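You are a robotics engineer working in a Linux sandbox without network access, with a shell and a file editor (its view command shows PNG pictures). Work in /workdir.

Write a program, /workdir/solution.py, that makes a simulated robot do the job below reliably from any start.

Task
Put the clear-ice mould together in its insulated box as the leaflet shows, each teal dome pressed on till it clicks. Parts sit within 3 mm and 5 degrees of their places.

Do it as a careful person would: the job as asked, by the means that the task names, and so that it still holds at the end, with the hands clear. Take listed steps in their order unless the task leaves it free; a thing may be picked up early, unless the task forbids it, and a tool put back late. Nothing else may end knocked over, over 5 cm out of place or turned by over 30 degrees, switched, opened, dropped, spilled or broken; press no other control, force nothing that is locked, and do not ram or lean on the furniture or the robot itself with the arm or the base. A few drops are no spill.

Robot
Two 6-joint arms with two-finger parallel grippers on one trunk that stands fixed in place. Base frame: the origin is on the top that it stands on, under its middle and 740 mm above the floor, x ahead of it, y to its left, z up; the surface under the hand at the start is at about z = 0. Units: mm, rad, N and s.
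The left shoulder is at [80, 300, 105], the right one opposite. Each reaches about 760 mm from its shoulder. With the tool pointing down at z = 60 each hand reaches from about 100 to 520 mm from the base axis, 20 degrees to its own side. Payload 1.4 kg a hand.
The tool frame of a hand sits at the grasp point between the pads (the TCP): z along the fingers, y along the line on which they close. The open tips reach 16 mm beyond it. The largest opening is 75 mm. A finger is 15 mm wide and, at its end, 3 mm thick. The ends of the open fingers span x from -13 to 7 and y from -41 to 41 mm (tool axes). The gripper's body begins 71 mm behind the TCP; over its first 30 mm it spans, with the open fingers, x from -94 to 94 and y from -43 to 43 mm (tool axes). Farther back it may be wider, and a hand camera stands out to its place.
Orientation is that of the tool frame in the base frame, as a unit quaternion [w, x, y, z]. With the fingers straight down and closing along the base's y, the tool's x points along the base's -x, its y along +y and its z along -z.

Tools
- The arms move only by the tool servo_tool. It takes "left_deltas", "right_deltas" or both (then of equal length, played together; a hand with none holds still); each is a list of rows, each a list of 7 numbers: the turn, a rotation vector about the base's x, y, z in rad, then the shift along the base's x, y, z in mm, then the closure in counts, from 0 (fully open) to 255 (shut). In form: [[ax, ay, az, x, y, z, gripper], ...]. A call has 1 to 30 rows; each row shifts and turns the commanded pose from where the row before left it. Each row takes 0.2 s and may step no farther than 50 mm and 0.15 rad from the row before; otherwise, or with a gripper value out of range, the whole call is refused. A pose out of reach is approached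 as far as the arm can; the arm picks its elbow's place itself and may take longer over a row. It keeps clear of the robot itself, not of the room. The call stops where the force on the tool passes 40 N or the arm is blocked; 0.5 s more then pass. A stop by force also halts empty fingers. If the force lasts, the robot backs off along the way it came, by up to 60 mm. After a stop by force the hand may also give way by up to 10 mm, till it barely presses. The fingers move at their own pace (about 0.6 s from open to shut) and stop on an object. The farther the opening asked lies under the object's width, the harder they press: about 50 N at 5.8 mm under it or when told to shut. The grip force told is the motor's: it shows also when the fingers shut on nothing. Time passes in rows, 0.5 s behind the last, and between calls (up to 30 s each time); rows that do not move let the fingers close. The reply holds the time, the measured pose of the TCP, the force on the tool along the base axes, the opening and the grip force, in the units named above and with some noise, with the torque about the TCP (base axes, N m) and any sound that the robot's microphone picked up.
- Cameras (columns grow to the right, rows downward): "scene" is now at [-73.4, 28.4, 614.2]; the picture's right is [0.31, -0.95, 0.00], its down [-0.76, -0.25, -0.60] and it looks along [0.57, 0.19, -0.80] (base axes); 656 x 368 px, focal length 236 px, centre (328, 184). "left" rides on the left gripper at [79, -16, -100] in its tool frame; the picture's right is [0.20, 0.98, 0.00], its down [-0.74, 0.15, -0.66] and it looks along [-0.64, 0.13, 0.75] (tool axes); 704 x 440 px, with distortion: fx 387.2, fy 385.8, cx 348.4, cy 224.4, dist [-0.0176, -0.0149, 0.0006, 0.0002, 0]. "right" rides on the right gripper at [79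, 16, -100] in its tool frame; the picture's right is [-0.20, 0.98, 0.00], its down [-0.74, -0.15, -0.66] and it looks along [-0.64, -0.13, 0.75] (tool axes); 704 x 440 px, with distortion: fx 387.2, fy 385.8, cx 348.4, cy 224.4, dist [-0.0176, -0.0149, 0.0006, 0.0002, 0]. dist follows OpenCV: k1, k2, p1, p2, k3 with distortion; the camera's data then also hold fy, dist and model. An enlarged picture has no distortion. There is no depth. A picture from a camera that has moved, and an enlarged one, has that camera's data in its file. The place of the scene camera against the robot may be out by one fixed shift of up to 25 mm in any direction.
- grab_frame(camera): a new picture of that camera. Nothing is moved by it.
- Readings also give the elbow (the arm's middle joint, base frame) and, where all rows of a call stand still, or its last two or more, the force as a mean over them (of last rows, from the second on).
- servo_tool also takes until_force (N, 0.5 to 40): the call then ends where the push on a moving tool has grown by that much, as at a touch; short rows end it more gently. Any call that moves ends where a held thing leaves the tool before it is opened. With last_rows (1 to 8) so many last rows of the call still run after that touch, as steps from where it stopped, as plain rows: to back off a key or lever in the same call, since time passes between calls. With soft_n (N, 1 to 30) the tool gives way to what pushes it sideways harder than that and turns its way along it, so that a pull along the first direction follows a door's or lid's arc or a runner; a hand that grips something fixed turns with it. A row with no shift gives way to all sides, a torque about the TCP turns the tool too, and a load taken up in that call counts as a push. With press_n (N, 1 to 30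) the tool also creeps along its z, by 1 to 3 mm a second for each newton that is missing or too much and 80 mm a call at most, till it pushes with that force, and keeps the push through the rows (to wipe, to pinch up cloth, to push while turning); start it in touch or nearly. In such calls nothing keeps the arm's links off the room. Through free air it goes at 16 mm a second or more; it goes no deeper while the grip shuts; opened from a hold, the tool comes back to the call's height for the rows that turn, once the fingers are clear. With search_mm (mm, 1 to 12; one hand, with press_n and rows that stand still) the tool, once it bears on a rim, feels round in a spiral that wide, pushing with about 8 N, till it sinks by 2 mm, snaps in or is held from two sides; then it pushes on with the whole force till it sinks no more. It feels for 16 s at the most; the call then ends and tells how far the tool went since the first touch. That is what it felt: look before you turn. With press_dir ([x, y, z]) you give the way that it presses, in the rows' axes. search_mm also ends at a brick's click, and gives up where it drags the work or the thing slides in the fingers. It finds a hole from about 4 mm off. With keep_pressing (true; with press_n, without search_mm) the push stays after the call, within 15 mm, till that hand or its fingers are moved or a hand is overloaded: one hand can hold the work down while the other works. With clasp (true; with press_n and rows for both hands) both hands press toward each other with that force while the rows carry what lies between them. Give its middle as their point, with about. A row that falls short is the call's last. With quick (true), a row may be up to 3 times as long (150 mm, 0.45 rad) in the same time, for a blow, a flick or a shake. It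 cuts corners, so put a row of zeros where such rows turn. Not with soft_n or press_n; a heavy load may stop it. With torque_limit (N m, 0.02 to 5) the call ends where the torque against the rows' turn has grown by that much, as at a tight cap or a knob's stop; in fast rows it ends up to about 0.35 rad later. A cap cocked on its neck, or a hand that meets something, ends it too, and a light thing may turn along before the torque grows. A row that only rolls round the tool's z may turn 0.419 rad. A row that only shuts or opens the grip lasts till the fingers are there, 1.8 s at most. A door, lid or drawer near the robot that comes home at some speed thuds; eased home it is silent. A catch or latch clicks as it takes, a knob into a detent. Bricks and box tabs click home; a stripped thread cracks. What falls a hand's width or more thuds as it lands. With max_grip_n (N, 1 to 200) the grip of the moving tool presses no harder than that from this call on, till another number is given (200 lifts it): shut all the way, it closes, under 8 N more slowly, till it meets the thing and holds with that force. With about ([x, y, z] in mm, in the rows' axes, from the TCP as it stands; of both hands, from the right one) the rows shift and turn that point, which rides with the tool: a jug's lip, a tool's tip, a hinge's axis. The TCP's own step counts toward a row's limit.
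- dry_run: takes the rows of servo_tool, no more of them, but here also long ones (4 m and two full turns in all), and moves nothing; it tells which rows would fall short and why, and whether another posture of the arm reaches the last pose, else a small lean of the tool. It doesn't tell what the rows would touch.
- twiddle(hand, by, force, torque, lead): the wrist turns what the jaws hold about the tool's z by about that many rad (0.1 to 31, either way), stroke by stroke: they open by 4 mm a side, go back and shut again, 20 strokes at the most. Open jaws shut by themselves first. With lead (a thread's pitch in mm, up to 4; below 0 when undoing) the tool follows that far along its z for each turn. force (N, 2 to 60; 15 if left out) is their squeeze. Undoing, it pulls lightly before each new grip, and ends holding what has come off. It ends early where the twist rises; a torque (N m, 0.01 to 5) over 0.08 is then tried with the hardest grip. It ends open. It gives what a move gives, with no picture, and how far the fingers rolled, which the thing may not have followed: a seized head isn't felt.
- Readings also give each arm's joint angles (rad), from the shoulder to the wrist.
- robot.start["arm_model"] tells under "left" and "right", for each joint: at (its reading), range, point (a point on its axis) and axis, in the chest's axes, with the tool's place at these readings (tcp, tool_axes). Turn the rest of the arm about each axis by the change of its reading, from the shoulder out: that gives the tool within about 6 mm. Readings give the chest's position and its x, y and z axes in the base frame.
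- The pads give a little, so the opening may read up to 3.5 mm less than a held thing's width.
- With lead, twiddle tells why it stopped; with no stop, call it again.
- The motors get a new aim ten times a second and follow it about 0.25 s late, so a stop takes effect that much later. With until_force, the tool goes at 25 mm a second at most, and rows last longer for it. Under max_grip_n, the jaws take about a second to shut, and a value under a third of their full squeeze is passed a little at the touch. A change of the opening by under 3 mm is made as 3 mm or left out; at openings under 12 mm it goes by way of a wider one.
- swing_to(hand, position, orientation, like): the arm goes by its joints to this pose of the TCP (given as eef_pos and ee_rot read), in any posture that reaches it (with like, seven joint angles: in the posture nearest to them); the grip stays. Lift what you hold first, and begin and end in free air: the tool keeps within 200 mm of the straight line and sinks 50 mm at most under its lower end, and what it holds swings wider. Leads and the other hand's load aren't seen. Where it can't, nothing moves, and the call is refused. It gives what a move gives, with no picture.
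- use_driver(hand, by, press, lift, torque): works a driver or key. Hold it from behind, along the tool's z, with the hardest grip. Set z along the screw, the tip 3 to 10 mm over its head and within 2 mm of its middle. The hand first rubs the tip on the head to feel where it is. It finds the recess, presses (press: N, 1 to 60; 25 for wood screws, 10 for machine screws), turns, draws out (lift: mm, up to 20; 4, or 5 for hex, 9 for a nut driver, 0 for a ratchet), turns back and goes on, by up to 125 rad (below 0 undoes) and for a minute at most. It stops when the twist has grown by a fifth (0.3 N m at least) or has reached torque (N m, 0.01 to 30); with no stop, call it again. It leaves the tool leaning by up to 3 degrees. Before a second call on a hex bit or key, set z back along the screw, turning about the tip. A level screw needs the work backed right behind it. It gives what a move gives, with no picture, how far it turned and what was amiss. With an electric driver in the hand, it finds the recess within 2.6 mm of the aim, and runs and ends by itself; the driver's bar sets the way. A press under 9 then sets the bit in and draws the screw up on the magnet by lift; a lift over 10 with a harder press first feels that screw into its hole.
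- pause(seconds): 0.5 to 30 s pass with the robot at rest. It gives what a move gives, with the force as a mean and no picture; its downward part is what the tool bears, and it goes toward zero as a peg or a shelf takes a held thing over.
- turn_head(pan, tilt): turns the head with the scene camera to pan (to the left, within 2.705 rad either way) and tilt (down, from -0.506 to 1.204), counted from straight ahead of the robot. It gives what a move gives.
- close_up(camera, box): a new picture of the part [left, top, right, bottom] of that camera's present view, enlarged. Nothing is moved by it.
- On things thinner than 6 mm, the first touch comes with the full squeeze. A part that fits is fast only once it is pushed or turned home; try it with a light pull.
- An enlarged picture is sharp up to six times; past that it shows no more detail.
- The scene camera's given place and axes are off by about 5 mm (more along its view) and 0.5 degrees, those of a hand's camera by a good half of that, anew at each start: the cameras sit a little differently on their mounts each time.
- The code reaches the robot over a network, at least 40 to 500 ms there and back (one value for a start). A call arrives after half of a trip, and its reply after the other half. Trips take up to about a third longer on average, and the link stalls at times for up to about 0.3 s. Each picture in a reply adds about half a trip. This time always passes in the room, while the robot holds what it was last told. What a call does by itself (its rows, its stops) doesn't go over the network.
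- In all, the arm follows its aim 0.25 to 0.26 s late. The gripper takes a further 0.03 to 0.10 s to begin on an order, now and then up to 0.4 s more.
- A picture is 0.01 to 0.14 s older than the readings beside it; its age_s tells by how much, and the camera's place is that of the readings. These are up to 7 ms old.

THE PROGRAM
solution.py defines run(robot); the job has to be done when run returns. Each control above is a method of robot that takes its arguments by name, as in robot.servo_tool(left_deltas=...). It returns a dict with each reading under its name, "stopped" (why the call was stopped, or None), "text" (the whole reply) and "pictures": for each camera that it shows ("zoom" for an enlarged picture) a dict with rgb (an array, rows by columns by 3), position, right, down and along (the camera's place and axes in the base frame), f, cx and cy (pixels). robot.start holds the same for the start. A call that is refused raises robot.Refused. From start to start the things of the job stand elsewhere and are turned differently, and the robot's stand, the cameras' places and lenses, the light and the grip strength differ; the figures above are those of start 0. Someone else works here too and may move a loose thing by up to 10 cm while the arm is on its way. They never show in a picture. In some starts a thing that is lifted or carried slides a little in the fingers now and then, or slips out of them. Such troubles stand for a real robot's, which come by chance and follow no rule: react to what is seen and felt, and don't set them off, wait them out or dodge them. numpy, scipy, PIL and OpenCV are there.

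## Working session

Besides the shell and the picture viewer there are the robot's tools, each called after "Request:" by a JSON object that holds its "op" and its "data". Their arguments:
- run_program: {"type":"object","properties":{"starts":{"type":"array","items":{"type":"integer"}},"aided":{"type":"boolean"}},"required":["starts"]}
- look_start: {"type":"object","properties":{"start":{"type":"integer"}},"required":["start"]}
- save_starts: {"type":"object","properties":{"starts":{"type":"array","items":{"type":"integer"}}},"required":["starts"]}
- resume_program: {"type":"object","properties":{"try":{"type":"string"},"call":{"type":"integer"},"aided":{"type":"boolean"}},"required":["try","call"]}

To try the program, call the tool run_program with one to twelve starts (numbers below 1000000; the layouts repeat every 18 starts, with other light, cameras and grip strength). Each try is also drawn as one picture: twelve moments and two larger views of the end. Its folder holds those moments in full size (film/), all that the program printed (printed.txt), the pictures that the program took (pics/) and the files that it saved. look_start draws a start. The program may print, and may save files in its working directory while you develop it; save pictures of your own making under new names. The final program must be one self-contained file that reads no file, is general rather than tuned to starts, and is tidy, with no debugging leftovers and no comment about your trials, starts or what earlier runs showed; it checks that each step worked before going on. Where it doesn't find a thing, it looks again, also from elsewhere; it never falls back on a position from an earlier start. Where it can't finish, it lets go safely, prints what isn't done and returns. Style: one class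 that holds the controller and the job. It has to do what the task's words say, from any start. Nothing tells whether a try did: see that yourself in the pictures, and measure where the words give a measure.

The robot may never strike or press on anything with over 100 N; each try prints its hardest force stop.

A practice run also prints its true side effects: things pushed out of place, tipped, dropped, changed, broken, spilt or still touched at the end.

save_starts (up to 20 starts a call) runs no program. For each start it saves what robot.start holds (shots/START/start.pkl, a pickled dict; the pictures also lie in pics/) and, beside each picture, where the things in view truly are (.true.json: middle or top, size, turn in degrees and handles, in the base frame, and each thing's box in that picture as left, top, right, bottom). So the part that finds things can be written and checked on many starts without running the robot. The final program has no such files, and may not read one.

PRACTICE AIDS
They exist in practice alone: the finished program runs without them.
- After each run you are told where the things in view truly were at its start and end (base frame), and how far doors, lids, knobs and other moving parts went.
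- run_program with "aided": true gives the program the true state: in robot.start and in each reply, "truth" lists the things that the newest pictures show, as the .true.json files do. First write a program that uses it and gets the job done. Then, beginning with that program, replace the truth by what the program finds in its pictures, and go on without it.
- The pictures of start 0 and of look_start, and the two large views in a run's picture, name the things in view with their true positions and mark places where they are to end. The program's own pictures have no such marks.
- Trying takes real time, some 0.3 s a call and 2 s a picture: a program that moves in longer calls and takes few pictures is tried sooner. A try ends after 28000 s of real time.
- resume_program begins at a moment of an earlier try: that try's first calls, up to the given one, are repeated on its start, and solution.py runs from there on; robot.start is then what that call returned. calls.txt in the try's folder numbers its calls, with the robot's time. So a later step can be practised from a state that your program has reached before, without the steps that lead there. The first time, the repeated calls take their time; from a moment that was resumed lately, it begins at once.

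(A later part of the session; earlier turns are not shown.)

```bash
cd /workdir; sed -n 1,400p src/e_job.py
```

```text
# ---------------------------------------------------------------- the controller and the job

# An arm's errors in the filter, and how large they may be.
OFFSET, PLAY, BACKLASH, SAG, BASE, TOOL, DRIFT, MOUNT = (slice(6 * i, 6 * i + 6) for i in range(8))
ARM_DOUBT = np.r_[[.02] * 6, [.0012] * 6, [.0015] * 6, 0, .005, .005, .02, .02, 0, [.01] * 3, [6] * 3, [.02] * 3, [3] * 3,
                  [.002] * 3, [.5] * 3, [.004] * 3, 1.7, 1.7, 3]
PICTURE_DOUBT = np.array([.0004, .0004, .0006, .08, .08, .2])
GRIP_DOUBT = np.array([.012, .03, .008, 1.2, .3, 1.2])
SLIDE_DOUBT = np.array([.004, .05, .003, 2, .1, 2])
UNSEATED_DOUBT = np.array([.04, .04, .02, 4, 4, 4])
NUDGE_DOUBT = np.array([0, 0, .002, .4, .4, 0])
DEAD_BAND = np.array([.0018, .0015, .002, .0018, .002, .0025])
LIFTS = [(0, 0), (.15, 0), (.3, 0), (.5, 0), (.75, 0), (0, .3), (.2, .25), (.4, .4), (0, .6), (.7, .5)]
PARKS = np.array([(1.05, -.35, .25, -.25, 0, 0), (.1, .3, -.3, -.2, 0, 0), (1.8, .3, -.3, -.2, 0, 0)])
SPOTS = [(420, 300), (260, 0), (260, 500), (420, 620), (540, 0), (420, -300), (200, -200)]      # where the hands look for things
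ARM_BASES = [(*shoulder(hand)[:2], 0, *size) for hand in SIDE for size in ((38, 102, 3, 65), (0, 0, 63, 127))]
PRESS = 32                  # the hardest push on a dome
DETOUR = 4                  # the cost of putting a part down on the way
MOVES = 30                  # the most that are tried in all


def level(T):
    """The frame at a pose's origin that has the base's axes, as seen from that pose."""
    return pose(T[:3, :3].T)


def on_table(body, across, turn):
    return np.array([.002, .002, turn * (not body.kind.round or lean(body.T) > .3), across, across, .3])


class MouldBuilder:
    def __init__(self, robot):
        self.robot, self.bodies, self.arms, self.cleared, self.setbacks, self.clicks = robot, [], {}, [], [], 0
        self.x, self.P = np.zeros(0), np.zeros((0, 0))
        self.scene = self.allot([.01] * 3 + [13] * 3)
        self.box = self.holder = None
        self.overviews, self.known, self.clutter = {}, [], np.full((1, 1, 1), 1e3)
        for hand in SIDE:
            limits = (np.array(robot.start['arm_model'][hand]['range'])[[0, 1, 3, 4, 5, 6]].T - JOINT_ZERO) * JOINT_SIGN[hand]
            self.arms[hand] = Record(errors=self.allot(ARM_DOUBT), low=limits.min(0), high=limits.max(0), q=None, command=None,
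                                     aim=None, opening=75, gap=75, load=None, parked=None, anchored=False)
            self.arms[hand].low[2] = -1.22
            self.x[self.arms[hand].errors][BACKLASH] = -.002 * np.array([1, 0, 0, .5, 1, .7])
        self.read(robot.start)
        for hand, arm in self.arms.items():
            arm.command, arm.aim = forward(hand, arm.q)[0], arm.q

    # ------------------------------------------------------------ the filter

    def allot(self, doubt):
        n = len(self.x)
        self.x, self.P = np.r_[self.x, np.zeros(len(doubt))], np.pad(self.P, (0, len(doubt)))
        self.P[n:, n:] = np.diag(np.square(doubt))
        return slice(n, len(self.x))

    def add_body(self, kind):
        self.bodies.append(Record(kind=kind, T=None, hand=None, seat=None, index=self.allot(np.ones(6))))
        return self.bodies[-1]

    def riders(self, body):
        return [body] + [rider for other in self.bodies if other.seat and other.seat.on is body for rider in self.riders(other)]

    def loosen(self, body, doubt, frame=np.eye(4)):
        """Adds to the doubt about a body's pose. What rides on it moves with it."""
        root = np.zeros((len(self.x), 6))
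        for rider in self.riders(body):
            root[rider.index] = adjoint(inv(rider.T) @ body.T @ frame) * doubt
        self.P += root @ root.T

    def reset(self, body, T, doubt, frame=np.eye(4)):
        body.T, self.P[body.index], self.P[:, body.index] = T, 0, 0
        self.loosen(body, doubt, frame)

    def attach(self, part, seat):
        """Takes a part to lie in a seat, within its play."""
        part.T, part.seat = self.seat_pose(seat), seat
        carried = adjoint(inv(part.T) @ seat.on.T)
        self.P[part.index] = carried @ self.P[seat.on.index]
        self.P[:, part.index] = self.P[:, seat.on.index] @ carried.T
        self.loosen(part, part.kind.play)

    def unsettle(self):
        """After a touch, the box may have been nudged and its parts shifted within their play."""
        self.loosen(self.box, NUDGE_DOUBT)
        for part in self.riders(self.box)[1:]:
            self.attach(part, part.seat)

    def read(self, reply):
        """Takes in the readings. What an arm's model does not explain is forgotten as the arm moves on."""
        for hand, arm in self.arms.items():
            q = (np.array(reply[hand + '_joint angles'])[[0, 1, 3, 4, 5, 6]] - JOINT_ZERO) * JOINT_SIGN[hand]
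            T, points, axes = forward(hand, q)
            J = np.cross(axes, T[:3, 3] - points)
            q += np.linalg.solve(J @ J.T + 200 ** 2 * np.eye(6), J @ (reply[hand + '_eef_pos'] - T[:3, 3]))
            step = np.zeros(6) if arm.q is None else q - arm.q
            keep = np.ones(len(ARM_DOUBT))
            keep[PLAY] = np.exp(-np.maximum(np.abs(step) - .0008, 0) / .003)
            keep[DRIFT] = np.exp(-max(norm(step) - .003, 0) / .6)
            F, k = np.diag(keep), arm.errors
            F[PLAY, BACKLASH] = np.diag((1 - keep[PLAY]) * np.sign(step))
            self.x[k], self.P[k] = F @ self.x[k], F @ self.P[k]
            self.P[:, k] = self.P[:, k] @ F.T
            self.P[k, k] += np.diag((1 - keep ** 2) * ARM_DOUBT ** 2)
            arm.q, arm.gap, arm.force = q, reply[hand + '_finger_gap'], np.array(reply[hand + '_contact_force'])

    def tool_model(self, hand, q):
        """Where the tool truly is at these readings."""
        e = self.x[self.arms[hand].errors]
        T = forward(hand, q + e[OFFSET] + e[PLAY] + e[SAG] * gravity_load(*forward(hand, q)))[0]
        return shift(shoulder(hand)) @ twist(e[BASE]) @ shift(-shoulder(hand)) @ T @ twist(e[TOOL] + e[DRIFT])

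    def postures(self, hand, T):
        """The readings at which the tool truly has these poses."""
        aim = T
        for _ in range(4):
            aim = T @ inv(self.tool_model(hand, inverse(hand, aim))) @ aim
        return inverse(hand, aim)

    def tool(self, hand):
        return self.tool_model(hand, self.arms[hand].q)

    def where(self, body):
        return self.tool(body.hand) @ body.T if body.hand else body.T

    def tool_slopes(self, hand):
        """The tool's twist for a change in each of the filter's numbers."""
        arm, J = self.arms[hand], np.zeros((6, len(self.x)))
        T, points, axes = forward(hand, arm.q)
        own = J[:, arm.errors]
        own[:, OFFSET] = own[:, PLAY] = np.r_[axes.T, np.cross(points, axes).T]
        own[:, SAG] = own[:, OFFSET] * gravity_load(T, points, axes)
        own[:, BASE] = adjoint(shift(shoulder(hand)))
        own[:, TOOL] = own[:, DRIFT] = adjoint(self.tool(hand))
        return J

    def camera(self, pic):
        """The camera's true pose, and its twist for a change in each of the filter's numbers."""
        if pic.camera == 'scene':
            e, J = self.x[self.scene], np.zeros((6, len(self.x)))
            T = shift(e[3:]) @ pic.told @ pose(rot(e[:3]))
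            J[:, self.scene] = np.c_[adjoint(T)[:, :3], np.eye(6)[:, 3:]]
            return T, J
        k, J = self.arms[pic.camera].errors, self.tool_slopes(pic.camera)
        T = self.tool(pic.camera) @ camera_mount(pic.camera) @ twist(self.x[k][MOUNT])
        J[:, k][:, MOUNT] = adjoint(T)
        return T, J

    def arm_solids(self, camera):
        """What hides things from a camera of the arms, in the base frame."""
        solids = []
        for hand, arm in self.arms.items():
            solids += moved(self.tool(hand), gripper_solids(arm.gap))
            if hand != camera:
                solids += moved(self.tool(hand), [block((30, 110), (-40, 40), (-135, -88)), block((-85, 0), (-40, 40), (-200, -100))])
                centres = link_spheres(forward(hand, arm.q)[1])
                solids += [hull(np.concatenate([c + corners(*[(-32, 32)] * 3) for c in centres[[i, j]]])) for i, j in ((0, 3), (3, 7), (7, 8))]
        return solids

    def cover(self, pic, body):
        """The solids that may hide a body, in the base frame."""
        solids = [s for other in self.bodies if other is not body and other.T is not None
                  and norm(self.where(other)[:3, 3] - self.where(body)[:3, 3]) < 300
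                  for s in moved(self.where(other), other.kind.form.solids)]
        if body.kind.foot and not body.hand and body.seat is None:
            solids += moved(body.T, [block((-130, 130), (-90, 90), (-6, 14.5))])
        return solids + self.arm_solids(pic.camera)

    def fit(self, pic, body):
        """Fits a body to a picture, and leaves the filter as it is."""
        camera, J = self.camera(pic)
        T = self.where(body)
        H = adjoint(inv(T)) @ ((self.tool_slopes(body.hand) if body.hand else 0) - J)
        if body.index:
            H[:, body.index] += np.eye(6)
        noise = adjoint(inv(T) @ pose(camera[:3, :3], T[:3, 3])) * PICTURE_DOUBT
        cover = moved(inv(camera), self.cover(pic, body)) if body.index else []
        fit = fit_outline(pic, body.kind.form, inv(camera) @ T, H @ self.P @ H.T + noise @ noise.T, cover)
        if fit.share:
            fit.gain = self.P @ H.T @ inv(fit.root).T
            fit.T = T @ twist(fit.gain[body.index] @ fit.u) if body.index else T
        return fit

    def take_in(self, fit):
        self.x += fit.gain @ fit.u
        self.P -= fit.gain @ (np.eye(6) - fit.covariance) @ fit.gain.T
        for body in self.bodies:
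            if body.T is not None:
                body.T = body.T @ twist(self.x[body.index])
            self.x[body.index] = 0

    def track(self, pic, body, least=.52):
        """Takes in what a picture shows of a body, and tells whether it was seen. If much of its outline is missing,
        it may have slid or been pushed, so it is tried farther off."""
        fit = self.fit(pic, body)
        if body.index and fit.share < .75 and fit.points > 25:
            before = self.P.copy()
            if body.hand:
                self.loosen(body, 3 * SLIDE_DOUBT, inv(body.T) @ shift(PAD))
            elif body.seat:
                self.loosen(body, UNSEATED_DOUBT)
            else:
                self.loosen(body, on_table(body, *body.kind.sought) / 2, level(body.T))
            wide = self.fit(pic, body)
            if wide.share > max(.65, fit.share + .15) and wide.hits > 1.2 * fit.hits:
                fit = wide
            else:
                self.P = before
        if fit.share >= least:
            self.take_in(fit)
        return fit.share >= least

    # ------------------------------------------------------------ looking

    def shoot(self, camera):
        """A new picture. The wait lets the arm come to rest, as a picture is older than its readings."""
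        time.sleep(.15)
        return picture(camera, self.robot.grab_frame(camera=camera)['pictures'][camera])

    def enlarge(self, pic, *bodies, margin=15):
        """A new picture of the part of a camera's view that holds these bodies."""
        points = np.concatenate([apply(inv(self.camera(pic)[0]) @ self.where(b), extent(b.kind, margin)) for b in bodies])
        uv = np.clip(project(pic, points), 0, pic.size)
        half = pic.size / 2 * np.clip((np.ptp(uv, axis=0) / pic.size).max(), 1 / 6, 1)
        middle = np.clip((uv.min(0) + uv.max(0)) / 2, half, pic.size - half)
        reply = self.robot.close_up(camera=pic.camera, box=[int(v) for v in np.r_[middle - half, middle + half]])
        return picture(pic.camera, reply['pictures']['zoom'])

    def look(self, camera, *bodies, least=.52):
        """Tracks the bodies in one new picture, and tells whether the last of them was seen."""
        pic = self.enlarge(self.overviews['start'], *bodies) if camera == 'scene' else self.shoot(camera)
        return [self.track(pic, body, least) for body in bodies][-1]

    def calibrate_camera(self, pic):
        self.track(pic, Record(kind=Record(form=finger_shape(75)), T=np.eye(4), hand=pic.camera, index=None), least=.4)

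    def loose(self, kind):
        return [b for b in self.bodies if b.kind is kind and b.seat is None and b.T is not None and not b.hand]

    def missing(self, kind):
        return kind.count - sum(b.kind is kind and b.T is not None for b in self.bodies)

    def guesses(self, pic, kind):
        if kind is not LONG:
            return blobs(pic, self.camera(pic)[0], kind, 7)
        shorts = [b.T for b in self.loose(SHORT)]
        if len(shorts) < 2:
            return []
        way = shorts[1][:3, 3] - shorts[0][:3, 3]
        self.holder = pose(spin(Z, np.arctan2(way[1], way[0])), shorts[0][:3, 3] + way / 2)
        away = np.sign(self.holder[:3, 1] @ (self.holder[:3, 3] - self.box.T[:3, 3]))
        return [self.holder @ shift(row * away * 36.2 * Y) for row in (1, 2, -1, -2)]

    def suppose(self, body, T):
        body.T = T
        self.reset(body, T, on_table(body, *body.kind.sought), level(T) @ shift(body.kind.middle * (T[:3, 2] - Z)))

    def search(self, pic, kind):
        """Looks in a picture for the things of a kind that are not known yet, standing or fallen over."""
        eye = self.camera(pic)[0][:3, 3]
        for T in self.guesses(pic, kind):
            others = [b for b in self.bodies if b.T is not None and not b.hand and (b.kind is kind or b.kind is BOX)]
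            known = any(outside(apply(inv(b.T), T[:3, 3]), *b.kind.footprint) < (22 if b.kind is SHORT else 8) for b in others)
            if known or not self.missing(kind):
                continue
            body = next((b for b in self.bodies if b.kind is kind and b.T is None), None) or self.add_body(kind)
            self.suppose(body, T)
            near, fits = self.enlarge(pic, body, margin=25), []
            for rest in [np.eye(4)] + kind.fallen:
                lower = kind.middle - apply(rest, kind.middle * Z)[2]
                self.suppose(body, shift((T[:3, 3] - eye) * (1, 1, 0) * lower / eye[2]) @ T @ rest)
                fits.append(self.fit(near, body))
                if fits[0].share > .9:
                    break
            fit = max(fits, key=lambda fit: fit.hits * fit.share ** 2)
            if fit.share > .45:
                self.suppose(body, fit.T)
                fit = self.fit(near, body)
            whole = len(trace(near, kind.form, inv(self.camera(near)[0]) @ body.T, []).uv)
            if fit.share > kind.least and fit.hits > kind.least * whole / 2:
                self.take_in(fit)
                self.known.append(hull(apply(body.T, extent(kind, kind.blur + 6))))
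            else:
                body.T = None

    def find(self, *kinds, postures=len(PARKS), spots=SPOTS):
        """Looks for all things of these kinds: from the head, from the head with the arms elsewhere, then with the hands."""
        known = len(self.known)
        for posture in range(postures):
            if any(map(self.missing, kinds)):
                self.park(*SIDE, posture=posture)
                self.keep_overview(posture, self.shoot('scene'))
                for kind in filter(self.missing, kinds):
                    self.search(self.overviews[posture], kind)
        for x, y in spots:
            hand = 'left' if y > 0 else 'right'
            if any(map(self.missing, kinds)) and self.view(hand, (x, y, 0), 380):
                pic = self.shoot(hand)
                for kind in filter(self.missing, kinds):
                    self.search(pic, kind)
        if len(self.known) > known:
            self.map_clutter()

    def keep_overview(self, name, pic):
        self.overviews[name], pic.arms = pic, self.arm_solids('scene')

    def map_clutter(self):
        """Maps what else lies on the table: whatever the overviews show that is neither table, arm nor part."""
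        self.clutter = distance_field(carve([(pic, self.camera(pic)[0], pic.arms + self.known) for pic in self.overviews.values()]))

    def view(self, hand, point, distance, roll=0.):
        """Brings a hand's camera to look at a point."""
        mount = camera_mount(hand)
        R = tool_turn(np.arange(0, 2 * np.pi, .2)[:, None], np.radians(np.arange(-30, 30, 6))).reshape(-1, 3, 3)
        self.park(other_hand(hand))
        q = self.postures(hand, pose(R, point - R @ apply(mount, distance * unit((0, -.25, 1)))))
        cost = self.strain(hand, q) + 3 * self.crowding(hand, q, self.obstacles(), 75, 30).max(0) + (q[:, 5] - roll) ** 2 / 2
        return cost.min() < 6 and self.travel(hand, q[cost.argmin()], 75)

    # ------------------------------------------------------------ room to move

    def obstacles(self, without=None, more=()):
        """What stands on the table, as upright blocks."""
        rows = [(0, 0, 0, 0, 0, 40, 700)]                                                       # the head's mast
        if self.box:
            rows.append((self.box.T[0, 3] + 220, self.box.T[1, 3], 0, 110, 150, 0, 300))       # the leaflet behind the box
        placed = [(b.kind, b.T) for b in self.bodies if b.T is not None and not b.hand and b is not without]
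        for kind, T in placed + list(more):
            rows += [(*apply(T, (x, y, 0))[:2], heading(T), a, b, r, T[2, 3] + top) for x, y, a, b, r, top in kind.bulk]
        return np.array(rows)

    def crowding(self, hand, q, obstacles, gap, wary=0., load=None):
        """How near these postures come to what is known, and to the clutter: 1 at a touch, and falling off with the clearance."""
        spheres = hand_spheres(hand, gap)
        if load:
            points = apply(load.T, extent(load.kind, 0))
            spheres = np.r_[spheres, np.c_[points, np.tile((2, 4), (len(points), 1))]]
        told, joints, _ = forward(hand, q)
        links, other = link_spheres(joints), other_hand(hand)
        radius, soft = np.r_[spheres[:, 3:], np.tile((42, 15), (5, 1))].T
        true, told = (np.concatenate([apply(T, spheres[:, :3]), links[:, 4:]], 1) for T in (self.tool_model(hand, q), told))
        room, own = np.minimum(true[..., 2], clearance(true, obstacles)), clearance(told, ARM_BASES)
        for centre in np.r_[link_spheres(forward(other, self.arms[other].q)[1]), apply(self.tool(other), [(0, 0, -30), (50, 0, -100), (-44, 0, -90)])]:
            own = np.minimum(own, norm(told - centre) - 75)
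        for i in range(3):
            own[:, :-5] = np.minimum(own[:, :-5], norm(told[:, :-5] - links[:, i, None]) - 35)
        clutter = ndimage.map_coordinates(self.clutter, np.moveaxis(true - VOXELS[0, 0, 0], -1, 0) / CELL, order=1, mode='nearest')
        depth = np.array([np.maximum((radius - room) / (soft + wary), (radius - own) / (soft + wary + 8)),
                          (radius - clutter) / (soft + wary + 8)]).max(2)
        return np.exp(np.minimum(depth, 0)) + np.maximum(depth, 0)

    def strain(self, hand, q):
        arm = self.arms[hand]
        margin = np.minimum(q - arm.low - np.eye(6)[2] * .2, arm.high - q)
        cost = np.exp(-margin / .12).sum(-1) * 3 + .3 * q[..., 4] ** 4 + .04 * q[..., 5] ** 2
        return np.where((margin > .045).all(-1) & (np.abs(q[..., 4]) < 1.25), cost, np.inf)

    def rate(self, hand, kind, T, obstacles, route=None):
        """The cost of each turn of a part at T and each hold on it: to take it there, or to bring it there by a route."""
        holds = (kind.turns[:, None] @ kind.grips).reshape(-1, 4, 4)
        tools, tight = T @ holds, route or self.in_box(T)
        if route:
            ready = shift(route[0][1] * Z) @ T @ route[0][0] @ holds
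            stops = [T @ route[-1][0] @ holds if kind is CUP else tools, ready, backed(ready, 20)]
        else:
            stops = [tools] + [backed(tools, back, kind.foot) for back in (35, 70)]
        tilt = np.arccos(np.clip(-tools[:, 2, 2], -1, 1))
        cost = np.where((tilt < 1.15) & (np.abs(tools[:, 2, 1]) < .12), 0, np.inf)
        for stop in stops:
            i = np.flatnonzero(np.isfinite(cost))
            q = self.postures(hand, stop[i])
            strain = self.strain(hand, q)
            if route is DOME.route and stop is tools:
                strain = np.maximum(strain, self.strain(hand, q + yielding(hand, q, -12 * Z))) + np.maximum(PRESS - hardest_press(hand, q), 0) / 4
            fine = np.isfinite(strain)
            crowding, clutter = self.crowding(hand, q[fine], obstacles, kind.release if tight else kind.opening)
            strain[fine] += np.where(crowding < 1, 3 * crowding, np.inf) + 4.5 * clutter
            cost[i] = np.maximum(cost[i], strain)
        for failed in (tool for h, tool in self.setbacks if h == hand):
            cost += (norm((tools - failed)[:, :3, 3]) < 30) * (1.5 + 2 * (norm((tools - failed)[:, :3, :3].reshape(-1, 9)) < .4))
        cost += tilt ** 2 / 2 + 2 * np.maximum(tilt - .55, 0)
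        return cost.reshape(len(kind.turns), -1) + (apply(kind.grips, [PAD])[:, 0, 0] / 90) ** 2

    def in_box(self, T):
        return outside(apply(inv(self.box.T), T[:3, 3]), *BOX.footprint) < 0

    # ------------------------------------------------------------ moving

    def send(self, hand, path, force=0 * Z):
        """Leads the joints through a path. A moving joint's aim runs ahead of it by its friction, and further if it
        has stalled; the others are relieved. With a force, the aims lie beyond by as much as the joints yield to it."""
        arm, rows = self.arms[hand], []
        last, lead, aim = arm.q, arm.aim - arm.q - DROOP, arm.q + DROOP
        for q in [*path, path[-1]]:
            way = np.sign(q - last) * (np.abs(q - last) > DEAD_BAND)
            friction = FRICTION + LOAD_FRICTION * np.abs(gravity_load(*forward(hand, q)))
            lead = np.where(way, way * (friction + .8 * np.clip(lead * way - friction, 0, .8 * friction)), lead)
            aim, last = np.where(way, q + DROOP + lead, aim), np.where(way, q, last)
            T = forward(hand, np.clip(aim + yielding(hand, q, force), arm.low + .012, arm.high - .012))[0]
```

```bash
cd /workdir; sed -n 400,810p src/e_job.py
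```

```text
            T = forward(hand, np.clip(aim + yielding(hand, q, force), arm.low + .012, arm.high - .012))[0]
            turn, step = rotvec(T @ inv(arm.command)), T[:3, 3] - arm.command[:3, 3]
            n = int(max(norm(turn) / .145, norm(step) / 48)) + 1
            turn, step = np.round(turn / n, 4), np.round(step / n, 1)       # as finely as the robot takes them
            rows += [[*turn.tolist(), *step.tolist()]] * n
            arm.command, arm.aim, arm.parked = pose(rot(n * turn) @ arm.command[:3, :3], arm.command[:3, 3] + n * step), aim, None
        return self.play(hand, rows)

    def play(self, hand, rows, **options):
        """Plays rows of turns and shifts, and tells whether they all ran."""
        arm = self.arms[hand]
        rows = [row + [int(round(255 * (1 - arm.opening / 75)))] for row in rows]
        for i in range(0, len(rows), 30):
            reply = self.robot.servo_tool(**{hand + '_deltas': rows[i:i + 30]}, **options)
            self.read(reply)
            self.clicks += 'snap' in reply['text'] or 'click' in reply['text']
            if reply['stopped'] or 'out of reach' in reply['text']:
                arm.command, arm.aim, arm.anchored = forward(hand, arm.q)[0], arm.q, False
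                break
        if arm.load and arm.gap < max(arm.load.kind.width - 6, 1.5):
            raise InterruptedError(f'the {arm.load.kind.name} has slipped out')
        return not reply['stopped']

    def glide(self, hand, goal, step=15.):
        """Moves the tool along a straight line."""
        start = self.tool(hand)
        turn, way = rotvec(goal @ inv(start)), goal[:3, 3] - start[:3, 3]
        n = int(max(norm(way) / step, norm(turn) / step * 200, np.abs(self.postures(hand, goal) - self.arms[hand].q).max() / .06)) + 1
        s = np.arange(1, n + 1)[:, None] / n
        self.send(hand, self.postures(hand, pose(rot(s * turn) @ start[:3, :3], start[:3, 3] + s * way)))

    def travel(self, hand, goal, opening=None):
        """Moves the arm by its joints, and tells whether it got there."""
        arm = self.arms[hand]
        for lifts in (LIFTS, LIFTS[3:]):
            self.anchor(hand)
            path = self.path(hand, goal, lifts, max(arm.gap, opening or 0))
            arm.opening = opening or arm.opening
            self.send(hand, path)
            if np.abs(arm.q - goal).max() < .08:
                self.anchor(hand)
                return True
        return False

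    def path(self, hand, goal, lifts, gap):
        """The postures on the way to a goal, raised by as much as gives the arm room."""
        arm = self.arms[hand]
        s = np.linspace(0, 1, 61)[:, None]
        along, up = smooth((s - .12) / .76), smooth(np.minimum(s, 1 - s) / .3)
        obstacles, best = self.obstacles(), (np.inf, None)
        for lift in lifts:
            path = np.clip(arm.q + along * (goal - arm.q) - up * np.r_[0, lift, 0, 0, 0], arm.low + .02, arm.high - .02)
            T = forward(hand, path)[0]
            pace = np.max([norm(np.diff(T[:, :3, 3], axis=0)) / 38, norm(np.diff(path, axis=0)) / .15,
                           norm(np.diff(T[:, :3, :3], axis=0).reshape(-1, 9)) / .17], 0) + 1e-6
            crowding = self.crowding(hand, path[1:], obstacles, gap, 20, arm.load).max(0)
            cost = pace @ (1 + 40 * crowding ** 2) + 1000 * np.maximum(crowding - .9, 0).sum() + 10 * np.maximum(110 - wrist_reach(hand, path), 0).sum()
            if cost < best[0]:
                best = cost, path, np.r_[0, pace.cumsum()]
        _, path, pace = best
        n = int(pace[-1]) + 4
        speed = np.minimum(np.minimum(np.arange(1, n + 1) / 2.5, np.arange(n, 0, -1) ** 1.5 / 8), 1)
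        at = speed.cumsum() / speed.sum() * pace[-1]
        return np.stack([np.interp(at, pace, joint) for joint in path.T], 1)

    def park(self, *hands, posture=0):
        for hand in hands:
            if self.arms[hand].parked != posture and self.travel(hand, PARKS[posture] * (SIDE[hand], 1, 1, 1, 1, 1)):
                self.arms[hand].parked = posture

    def anchor(self, hand):
        """Makes the robot's command known, by giving it outright."""
        arm = self.arms[hand]
        if not arm.anchored:
            aim = raised(hand, arm.q, 15)
            T = forward(hand, aim)[0]
            with suppress(self.robot.Refused):
                self.read(self.robot.swing_to(hand=hand, position=T[:3, 3].tolist(),
                                              orientation=np.roll(Rotation.from_matrix(T[:3, :3]).as_quat(), 1).tolist()))
                arm.command, arm.aim, arm.anchored = T, aim, True

    def line_up(self, hand, goal, points, slack, tries=6):
        """Brings points that ride on the tool to where they are at the goal. The fine work is done by the wrist, and by
        the shoulder for the height, as the big joints move in jerks. Tells whether the points were there already."""
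        arm = self.arms[hand]
        for n in range(tries):
            at = apply(self.tool(hand), points)
            miss = apply(goal, points) - at
            rise = miss[:, 2].mean() * (abs(miss[:, 2].mean()) > 2.2)
            if norm(miss[:, :2]).max() < slack and not rise:
                return n == 0
            if norm(miss[:, :2].mean(0)) > 4.5 and n < 2:
                self.glide(hand, goal, 4)
                continue
            _, pivots, axes = forward(hand, arm.q)
            J = np.cross(axes[3:], at[:, None] - pivots[3:])[..., :2].transpose(0, 2, 1).reshape(-1, 3)
            wrist = np.linalg.solve(J.T @ J + 15 ** 2 * np.eye(3), J.T @ miss[:, :2].ravel())
            self.send(hand, [raised(hand, arm.q, .8 * rise) + np.r_[0, 0, 0, .9 * wrist]])
        return False

    def grip(self, hand, opening, **options):
        self.arms[hand].opening = opening
        self.play(hand, [[0.] * 6] * (7 if opening == 0 else 3), **options)

    # ------------------------------------------------------------ handling a part

    def take_hold(self, hand, part, hold):
        """Goes to a part by sight and closes the fingers on it. Tells whether they hold it."""
        kind, arm = part.kind, self.arms[hand]
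        opening = kind.release if self.in_box(part.T) else kind.opening
        self.park(other_hand(hand))
        if not self.travel(hand, self.postures(hand, backed(part.T @ hold, 70, kind.foot)), opening):
            return False
        for back, least in ((28, .5), (0, .4)):
            self.loosen(part, on_table(part, 3, .06 if kind.round else .015), level(part.T))
            if not self.look(hand, part, least=least):
                self.glide(hand, backed(part.T @ hold, 70, kind.foot))
                return False
            if back == 0:
                self.line_up(hand, backed(part.T @ hold, 28, kind.foot), [PAD], 2.5)
            self.glide(hand, backed(part.T @ hold, back, kind.foot), 8)
        self.line_up(hand, part.T @ hold, [PAD] if kind.round else [PAD - 30 * X, PAD + 30 * X], .8, 4)
        miss = inv(self.tool(hand) @ shift(PAD)) @ part.T @ hold @ shift(PAD)
        if norm(miss[:3, 3]) < 7:
            self.grip(hand, 0, max_grip_n=kind.squeeze)
        if not kind.width - 3.8 < arm.gap < kind.width + 2:
            self.grip(hand, opening)
            self.glide(hand, backed(self.tool(hand), 70, kind.foot))
            return False
        if kind.holes or kind.round and not self.in_box(part.T):
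            self.cleared += [apply(part.T, (x, 0, 0)) * (1, 1, 0) for x in kind.holes or [0]]
        T = shift(PAD) @ pose(spin(Y, rotvec(miss)[1]), miss[:3, 3] * (1, 0, 1)) @ shift(-PAD) @ inv(hold)
        part.hand, arm.load = hand, part
        self.reset(part, T, GRIP_DOUBT, inv(T) @ shift(PAD))
        return True

    def lift(self, hand):
        start = self.tool(hand)
        self.glide(hand, backed(start, 18, True), 6)
        self.glide(hand, backed(start, 70, self.arms[hand].load.kind.foot))

    def seat_pose(self, seat):
        """A seat's pose. Round parts stand upright in theirs."""
        T = seat.on.T @ seat.T
        return T if seat.on is self.box else pose(self.box.T[:3, :3], T[:3, 3])

    def marks(self, seat):
        """What a seat is sighted by: the box and the parts that carry the seat."""
        if seat.on is self.box:
            return [self.box] + [b for b in self.bodies if b.kind is LONG and b.seat and b.seat is not seat]
        return self.marks(seat.on.seat)[:1] + self.marks(seat.on.seat)[1:] * (seat.on.kind is not DECK) + [seat.on]

    def put(self, hand, part, seat, turn):
        """Brings the held part over its seat, lines it up by sight and lowers it. Tells whether it went home."""
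        kind, (gate, drop) = part.kind, seat.route[0]

        def aim(T, height=0):
            return self.tool_model(hand, raised(hand, self.postures(hand, self.seat_pose(seat) @ T @ turn @ inv(part.T)), height))

        if not self.travel(hand, self.postures(hand, backed(aim(gate, drop), 20))):
            return False
        clicks = self.clicks
        for _ in range(3):
            self.loosen(part, SLIDE_DOUBT, inv(part.T) @ shift(PAD))
            for n in range(5):
                if not kind.round and n < 2:
                    self.look('scene', self.box, part)
                self.look(hand, *self.marks(seat), part)
                if self.line_up(hand, aim(gate, drop), self.keys(part), kind.slack) and n:
                    break
            if self.lower(hand, part, seat.route, aim) or kind is DOME and self.clicks > clicks:
                return True
            self.glide(hand, aim(gate, drop + 8), 8)
            self.anchor(hand)
            self.unsettle()
        return False

    def keys(self, part):
        """The ends of a held part's foot, in the tool's frame."""
        return apply(part.T, np.outer((-1, 1), X) * part.kind.footprint[0])

    def lower(self, hand, part, route, aim):
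        """Follows a part's route. It is sunk by the shoulder joint alone, which moves it straight down."""
        arm = self.arms[hand]
        for n, (T, drop) in enumerate(route):
            if n:
                self.glide(hand, aim(T, drop), 3)
            if n and drop:
                self.line_up(hand, aim(T, drop), self.keys(part), part.kind.slack, 4)
            for force in (0, 0, 4, 8, None):
                above = self.where(part)[2, 3] - (aim(T) @ part.T)[2, 3]
                if above < (part.kind.fall - .5 if force else 1.5) or force is None:
                    break
                self.send(hand, raised(hand, arm.q, -np.linspace(0, above + 1, int(above / 3) + 2)[1:]), -force * Z)
            if above > part.kind.fall:
                return False
        return True

    def press(self, hand, clicks):
        """Presses a dome on, harder step by step, till one more click has been heard."""
        arm = self.arms[hand]
        start = arm.q
        for force in np.linspace(6, min(PRESS, hardest_press(hand, start)), 8):
            if self.clicks > clicks or not self.send(hand, [raised(hand, start, -8)], -force * Z):
                break
        self.send(hand, [arm.q], -4 * Z)
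        return self.clicks > clicks

    def let_go(self, hand):
        """Takes the push off the held part, opens the fingers and draws back."""
        arm = self.arms[hand]
        part, arm.load = arm.load, None
        T, part.hand = self.where(part), None
        self.reset(part, T, np.r_[.03, .03, .01, 2, 2, 2.5])
        self.send(hand, [arm.q])
        self.grip(hand, part.kind.release)
        start = self.tool(hand)
        self.glide(hand, backed(start, 24, part.kind.foot), 8)
        self.glide(hand, backed(start, 70, part.kind.foot))

    def in_place(self, part):
        off, (a, b, _) = inv(self.seat_pose(part.seat)) @ part.T, part.kind.footprint
        points = corners((-a, a), (-b, b), [part.kind.height / 2])
        return norm(apply(off, points) - points).max() < 3 and lean(off) < np.radians(5)

    def seated(self, part, seat, hand=None):
        """Tells by sight whether a part sits in its seat: with the hand that has put it there and from the head, and in
        doubt with each hand again. One that is not to be seen there has to be looked for."""
        self.attach(part, seat)
        last = None
        for cameras in ([hand, 'scene'] if hand else ['scene'], ['left'], ['right']):
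            self.unsettle()
            seen = False
            for camera in cameras:
                if camera == 'scene':
                    self.park(*SIDE)
                if 'scene' in cameras or self.view(camera, part.T[:3, 3], 230):
                    seen |= self.look(camera, *self.marks(seat), part, least=.6)
            if seen and self.in_place(part):
                return True
            last = part.T if seen else last
        part.T = part.seat = None
        if last is not None:
            self.reset(part, last, UNSEATED_DOUBT / 2)
        return False

    # ------------------------------------------------------------ planning

    def ratings(self, kind, T, obstacles, route=None):
        return np.array([self.rate(hand, kind, T, obstacles, route) for hand in SIDE])

    def transfer(self, part, seat, take, put):
        """The best hand and hold to bring a part to a seat, from the ratings of both places."""
        both, turns = take.min(1) + put.min(1), part.kind.turns
        h, g = np.unravel_index(both.argmin(), both.shape)
        first, second = turns[take[h, :, g].argmin()], turns[put[h, :, g].argmin()]
        return Record(part=part, seat=seat, hand=list(SIDE)[h], cost=both[h, g], hold=first @ part.kind.grips[g], turn=second @ inv(first))

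    def resting_place(self, kind, T):
        return Record(on=self.box, T=inv(self.box.T) @ T, route=[(level(T) @ shift(2 * kind.foot * Z) @ inv(level(T)), 12), (np.eye(4), 0)], final=False)

    def detour(self, part, take, put):
        """The best move to a place from which a part can go on to its seat: along its groove, or where the table is cleared."""
        kind, obstacles, places, moves = part.kind, self.obstacles(part), [], []
        if kind is SHORT and not self.in_box(part.T):
            places = [part.T @ shift((inv(part.T) @ self.holder)[0, 3] * share * X) for share in (.4, 1, 2)[:1 if self.loose(SHORT)[1:] else 3]]
        if kind.round:
            spots = [p for p in self.cleared if all(norm(b.T[:2, 3] - p[:2]) > 70 for b in self.bodies if b.T is not None and b is not part)]
            places = [shift(p) @ rest for p in spots for rest in (kind.fallen if kind is VENT else [np.eye(4)])]
        for T in places:
            seat, again = self.resting_place(kind, T), self.ratings(kind, T, obstacles)
            move = self.transfer(part, seat, take, again)
            move.cost += self.transfer(part, seat, again, put).cost + DETOUR
            moves.append(move)
        return moves

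    def plan(self, kind, seats):
        """Chooses the next move: the hardest seat first, and with it the part that leaves the best for the rest."""
        parts = self.loose(kind)
        stray = next((p for p in parts if self.in_box(p.T)), None)
        if stray:
            parts, seats = [stray], [min(seats, key=lambda s: norm((self.seat_pose(s) - stray.T)[:3, 3]))]
        poses = [self.seat_pose(s) for s in seats]
        take = [self.ratings(kind, p.T, self.obstacles(p)) for p in parts]
        put = [self.ratings(kind, T, self.obstacles(stray), kind.route) for T in poses]
        last = [self.ratings(kind, T, self.obstacles(stray, [(kind, o) for o in poses if o is not T]), kind.route).min() for T in poses]
        first = int(np.argmax(np.minimum(last, 50) + [1e-3 * b.min() for b in put]))
        moves = {(i, j): self.transfer(p, s, take[i], put[j]) for i, p in enumerate(parts) for j, s in enumerate(seats)}
        shares = [(order[first], first, sum(min(moves[i, j].cost, 12) * (1 + .2 * (j == first)) for j, i in enumerate(order) if i < len(parts)))
                  for order in permutations(range(max(len(parts), len(seats))), len(seats)) if order[first] < len(parts)]
        ranked = [s[:2] for s in sorted(shares, key=lambda s: s[2])] + sorted(moves, key=lambda pair: moves[pair].cost)
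        for i, j in dict.fromkeys(ranked):
            detours = self.detour(parts[i], take[i], put[j]) if moves[i, j].cost > DETOUR + 3 else []
            best = min([moves[i, j]] + detours, key=lambda move: move.cost)
            if np.isfinite(best.cost):
                return best
        raise RuntimeError(f'no hand can bring a {kind.name} to its place')

    # ------------------------------------------------------------ the job

    def carry(self, move):
        """Makes one move. A part that does not go in is put back, and a hold that failed is rated worse from then on."""
        hand, part, seat, kind = move.hand, move.part, move.seat, move.part.kind
        origin = part.T
        if not self.take_hold(hand, part, move.hold):
            self.setbacks.append((hand, origin @ move.hold))
            for body in [part] + (self.loose(SHORT) + self.loose(LONG)) * (kind is LONG):
                body.T = None
            if self.in_box(origin) and seat.final:
                self.check(move)
            return
        origin, clicks = self.where(part), self.clicks
        if kind.foot and not seat.final:
            self.glide(hand, shift((self.seat_pose(seat) - origin)[:3, 3] + 2 * Z) @ self.tool(hand), 6)
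            return self.let_go(hand)
        self.lift(hand)
        home = self.put(hand, part, seat, move.turn)
        if not home:
            self.put(hand, part, self.resting_place(kind, origin), np.eye(4))
        clicked = home and kind is DOME and seat.final and self.press(hand, clicks)
        self.let_go(hand)
        if clicked:
            part.seat = seat
        elif seat.final and (home or self.in_box(origin)):
            self.check(move)
        if seat.final and not part.seat:
            self.setbacks.append((hand, self.seat_pose(seat) @ move.turn @ move.hold))

    def check(self, move):
        """Looks whether the part of a move sits in its seat. A dome that has not clicked still counts as loose."""
        if self.seated(move.part, move.seat, move.hand) and move.part.kind is DOME:
            move.part.seat = None

    def empty_seats(self):
        """The steps that are still to be done, in their order, each with its empty seats."""
        steps = []
        for kind, carrier, places in STEPS:
            seats = [Record(on=b, T=T, route=kind.route, final=True) for b in self.bodies if b.kind is carrier and (b.seat or b is self.box)
                     for T in places if not any(p.seat and p.seat.on is b and np.allclose(p.seat.T, T) for p in self.bodies)]
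            steps += [(kind, seats)] * bool(seats)
        return steps

    def survey(self):
        """Finds the box, calibrates both arms on it, and finds the parts."""
        for hand in SIDE:
            self.calibrate_camera(picture(hand, self.robot.start['pictures'][hand]))
        self.keep_overview('start', picture('scene', self.robot.start['pictures']['scene']))
        self.find(BOX)
        if self.missing(BOX):
            raise RuntimeError('the box was not found')
        self.box = self.loose(BOX)[0]
        for hand in ('right', 'left'):
            for roll in (-.7, .7):
                if self.view(hand, apply(self.box.T, (0, 0, 60)), 330, roll):
                    pic = self.shoot(hand)
                    self.calibrate_camera(pic)
                    self.track(pic, self.box)
        self.find(SHORT, LONG, DECK, CUP, DOME, VENT, spots=())

    def inspect(self):
        """With the hands clear, checks that the vents, which lie loosely on top of it all, are still in their places."""
        for part in self.riders(self.box):
            if part.kind is VENT:
                self.seated(part, part.seat)

    def next_move(self, kind, seats):
        """With the arms parked, finds the parts of a kind, chooses a move and sights its seat from the head."""
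        kinds = [SHORT] * (kind is LONG) + [kind]
        self.find(*kinds, postures=1, spots=())
        if not self.loose(kind):
            self.find(*kinds)
        if not self.loose(kind):
            raise RuntimeError(f'a {kind.name} was not found')
        self.park(*SIDE)
        move = self.plan(kind, seats)
        self.unsettle()
        self.look('scene', *self.marks(move.seat))
        return move

    def assemble(self):
        for _ in range(MOVES):
            if not self.empty_seats():
                self.inspect()
            if not self.empty_seats():
                return
            move = self.next_move(*self.empty_seats()[0])
            try:
                self.carry(move)
            except InterruptedError:
                move.part.T = move.part.hand = self.arms[move.hand].load = None
                self.glide(move.hand, backed(self.tool(move.hand), 60, True))
                if move.seat.final:
                    self.check(move)
        raise RuntimeError('too many moves have failed')

    def run(self):
        try:
            self.survey()
            self.assemble()
        except (RuntimeError, self.robot.Refused) as error:
            print(f'Stopped: {error}.')
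        for kind, _, _ in STEPS:
            left = kind.count - sum(b.kind is kind and b.seat is not None for b in self.bodies)
            if left:
                print(f'Not in place: {left} x {kind.name}')
        self.park(*SIDE)


def run(robot):
    MouldBuilder(robot).run()
```

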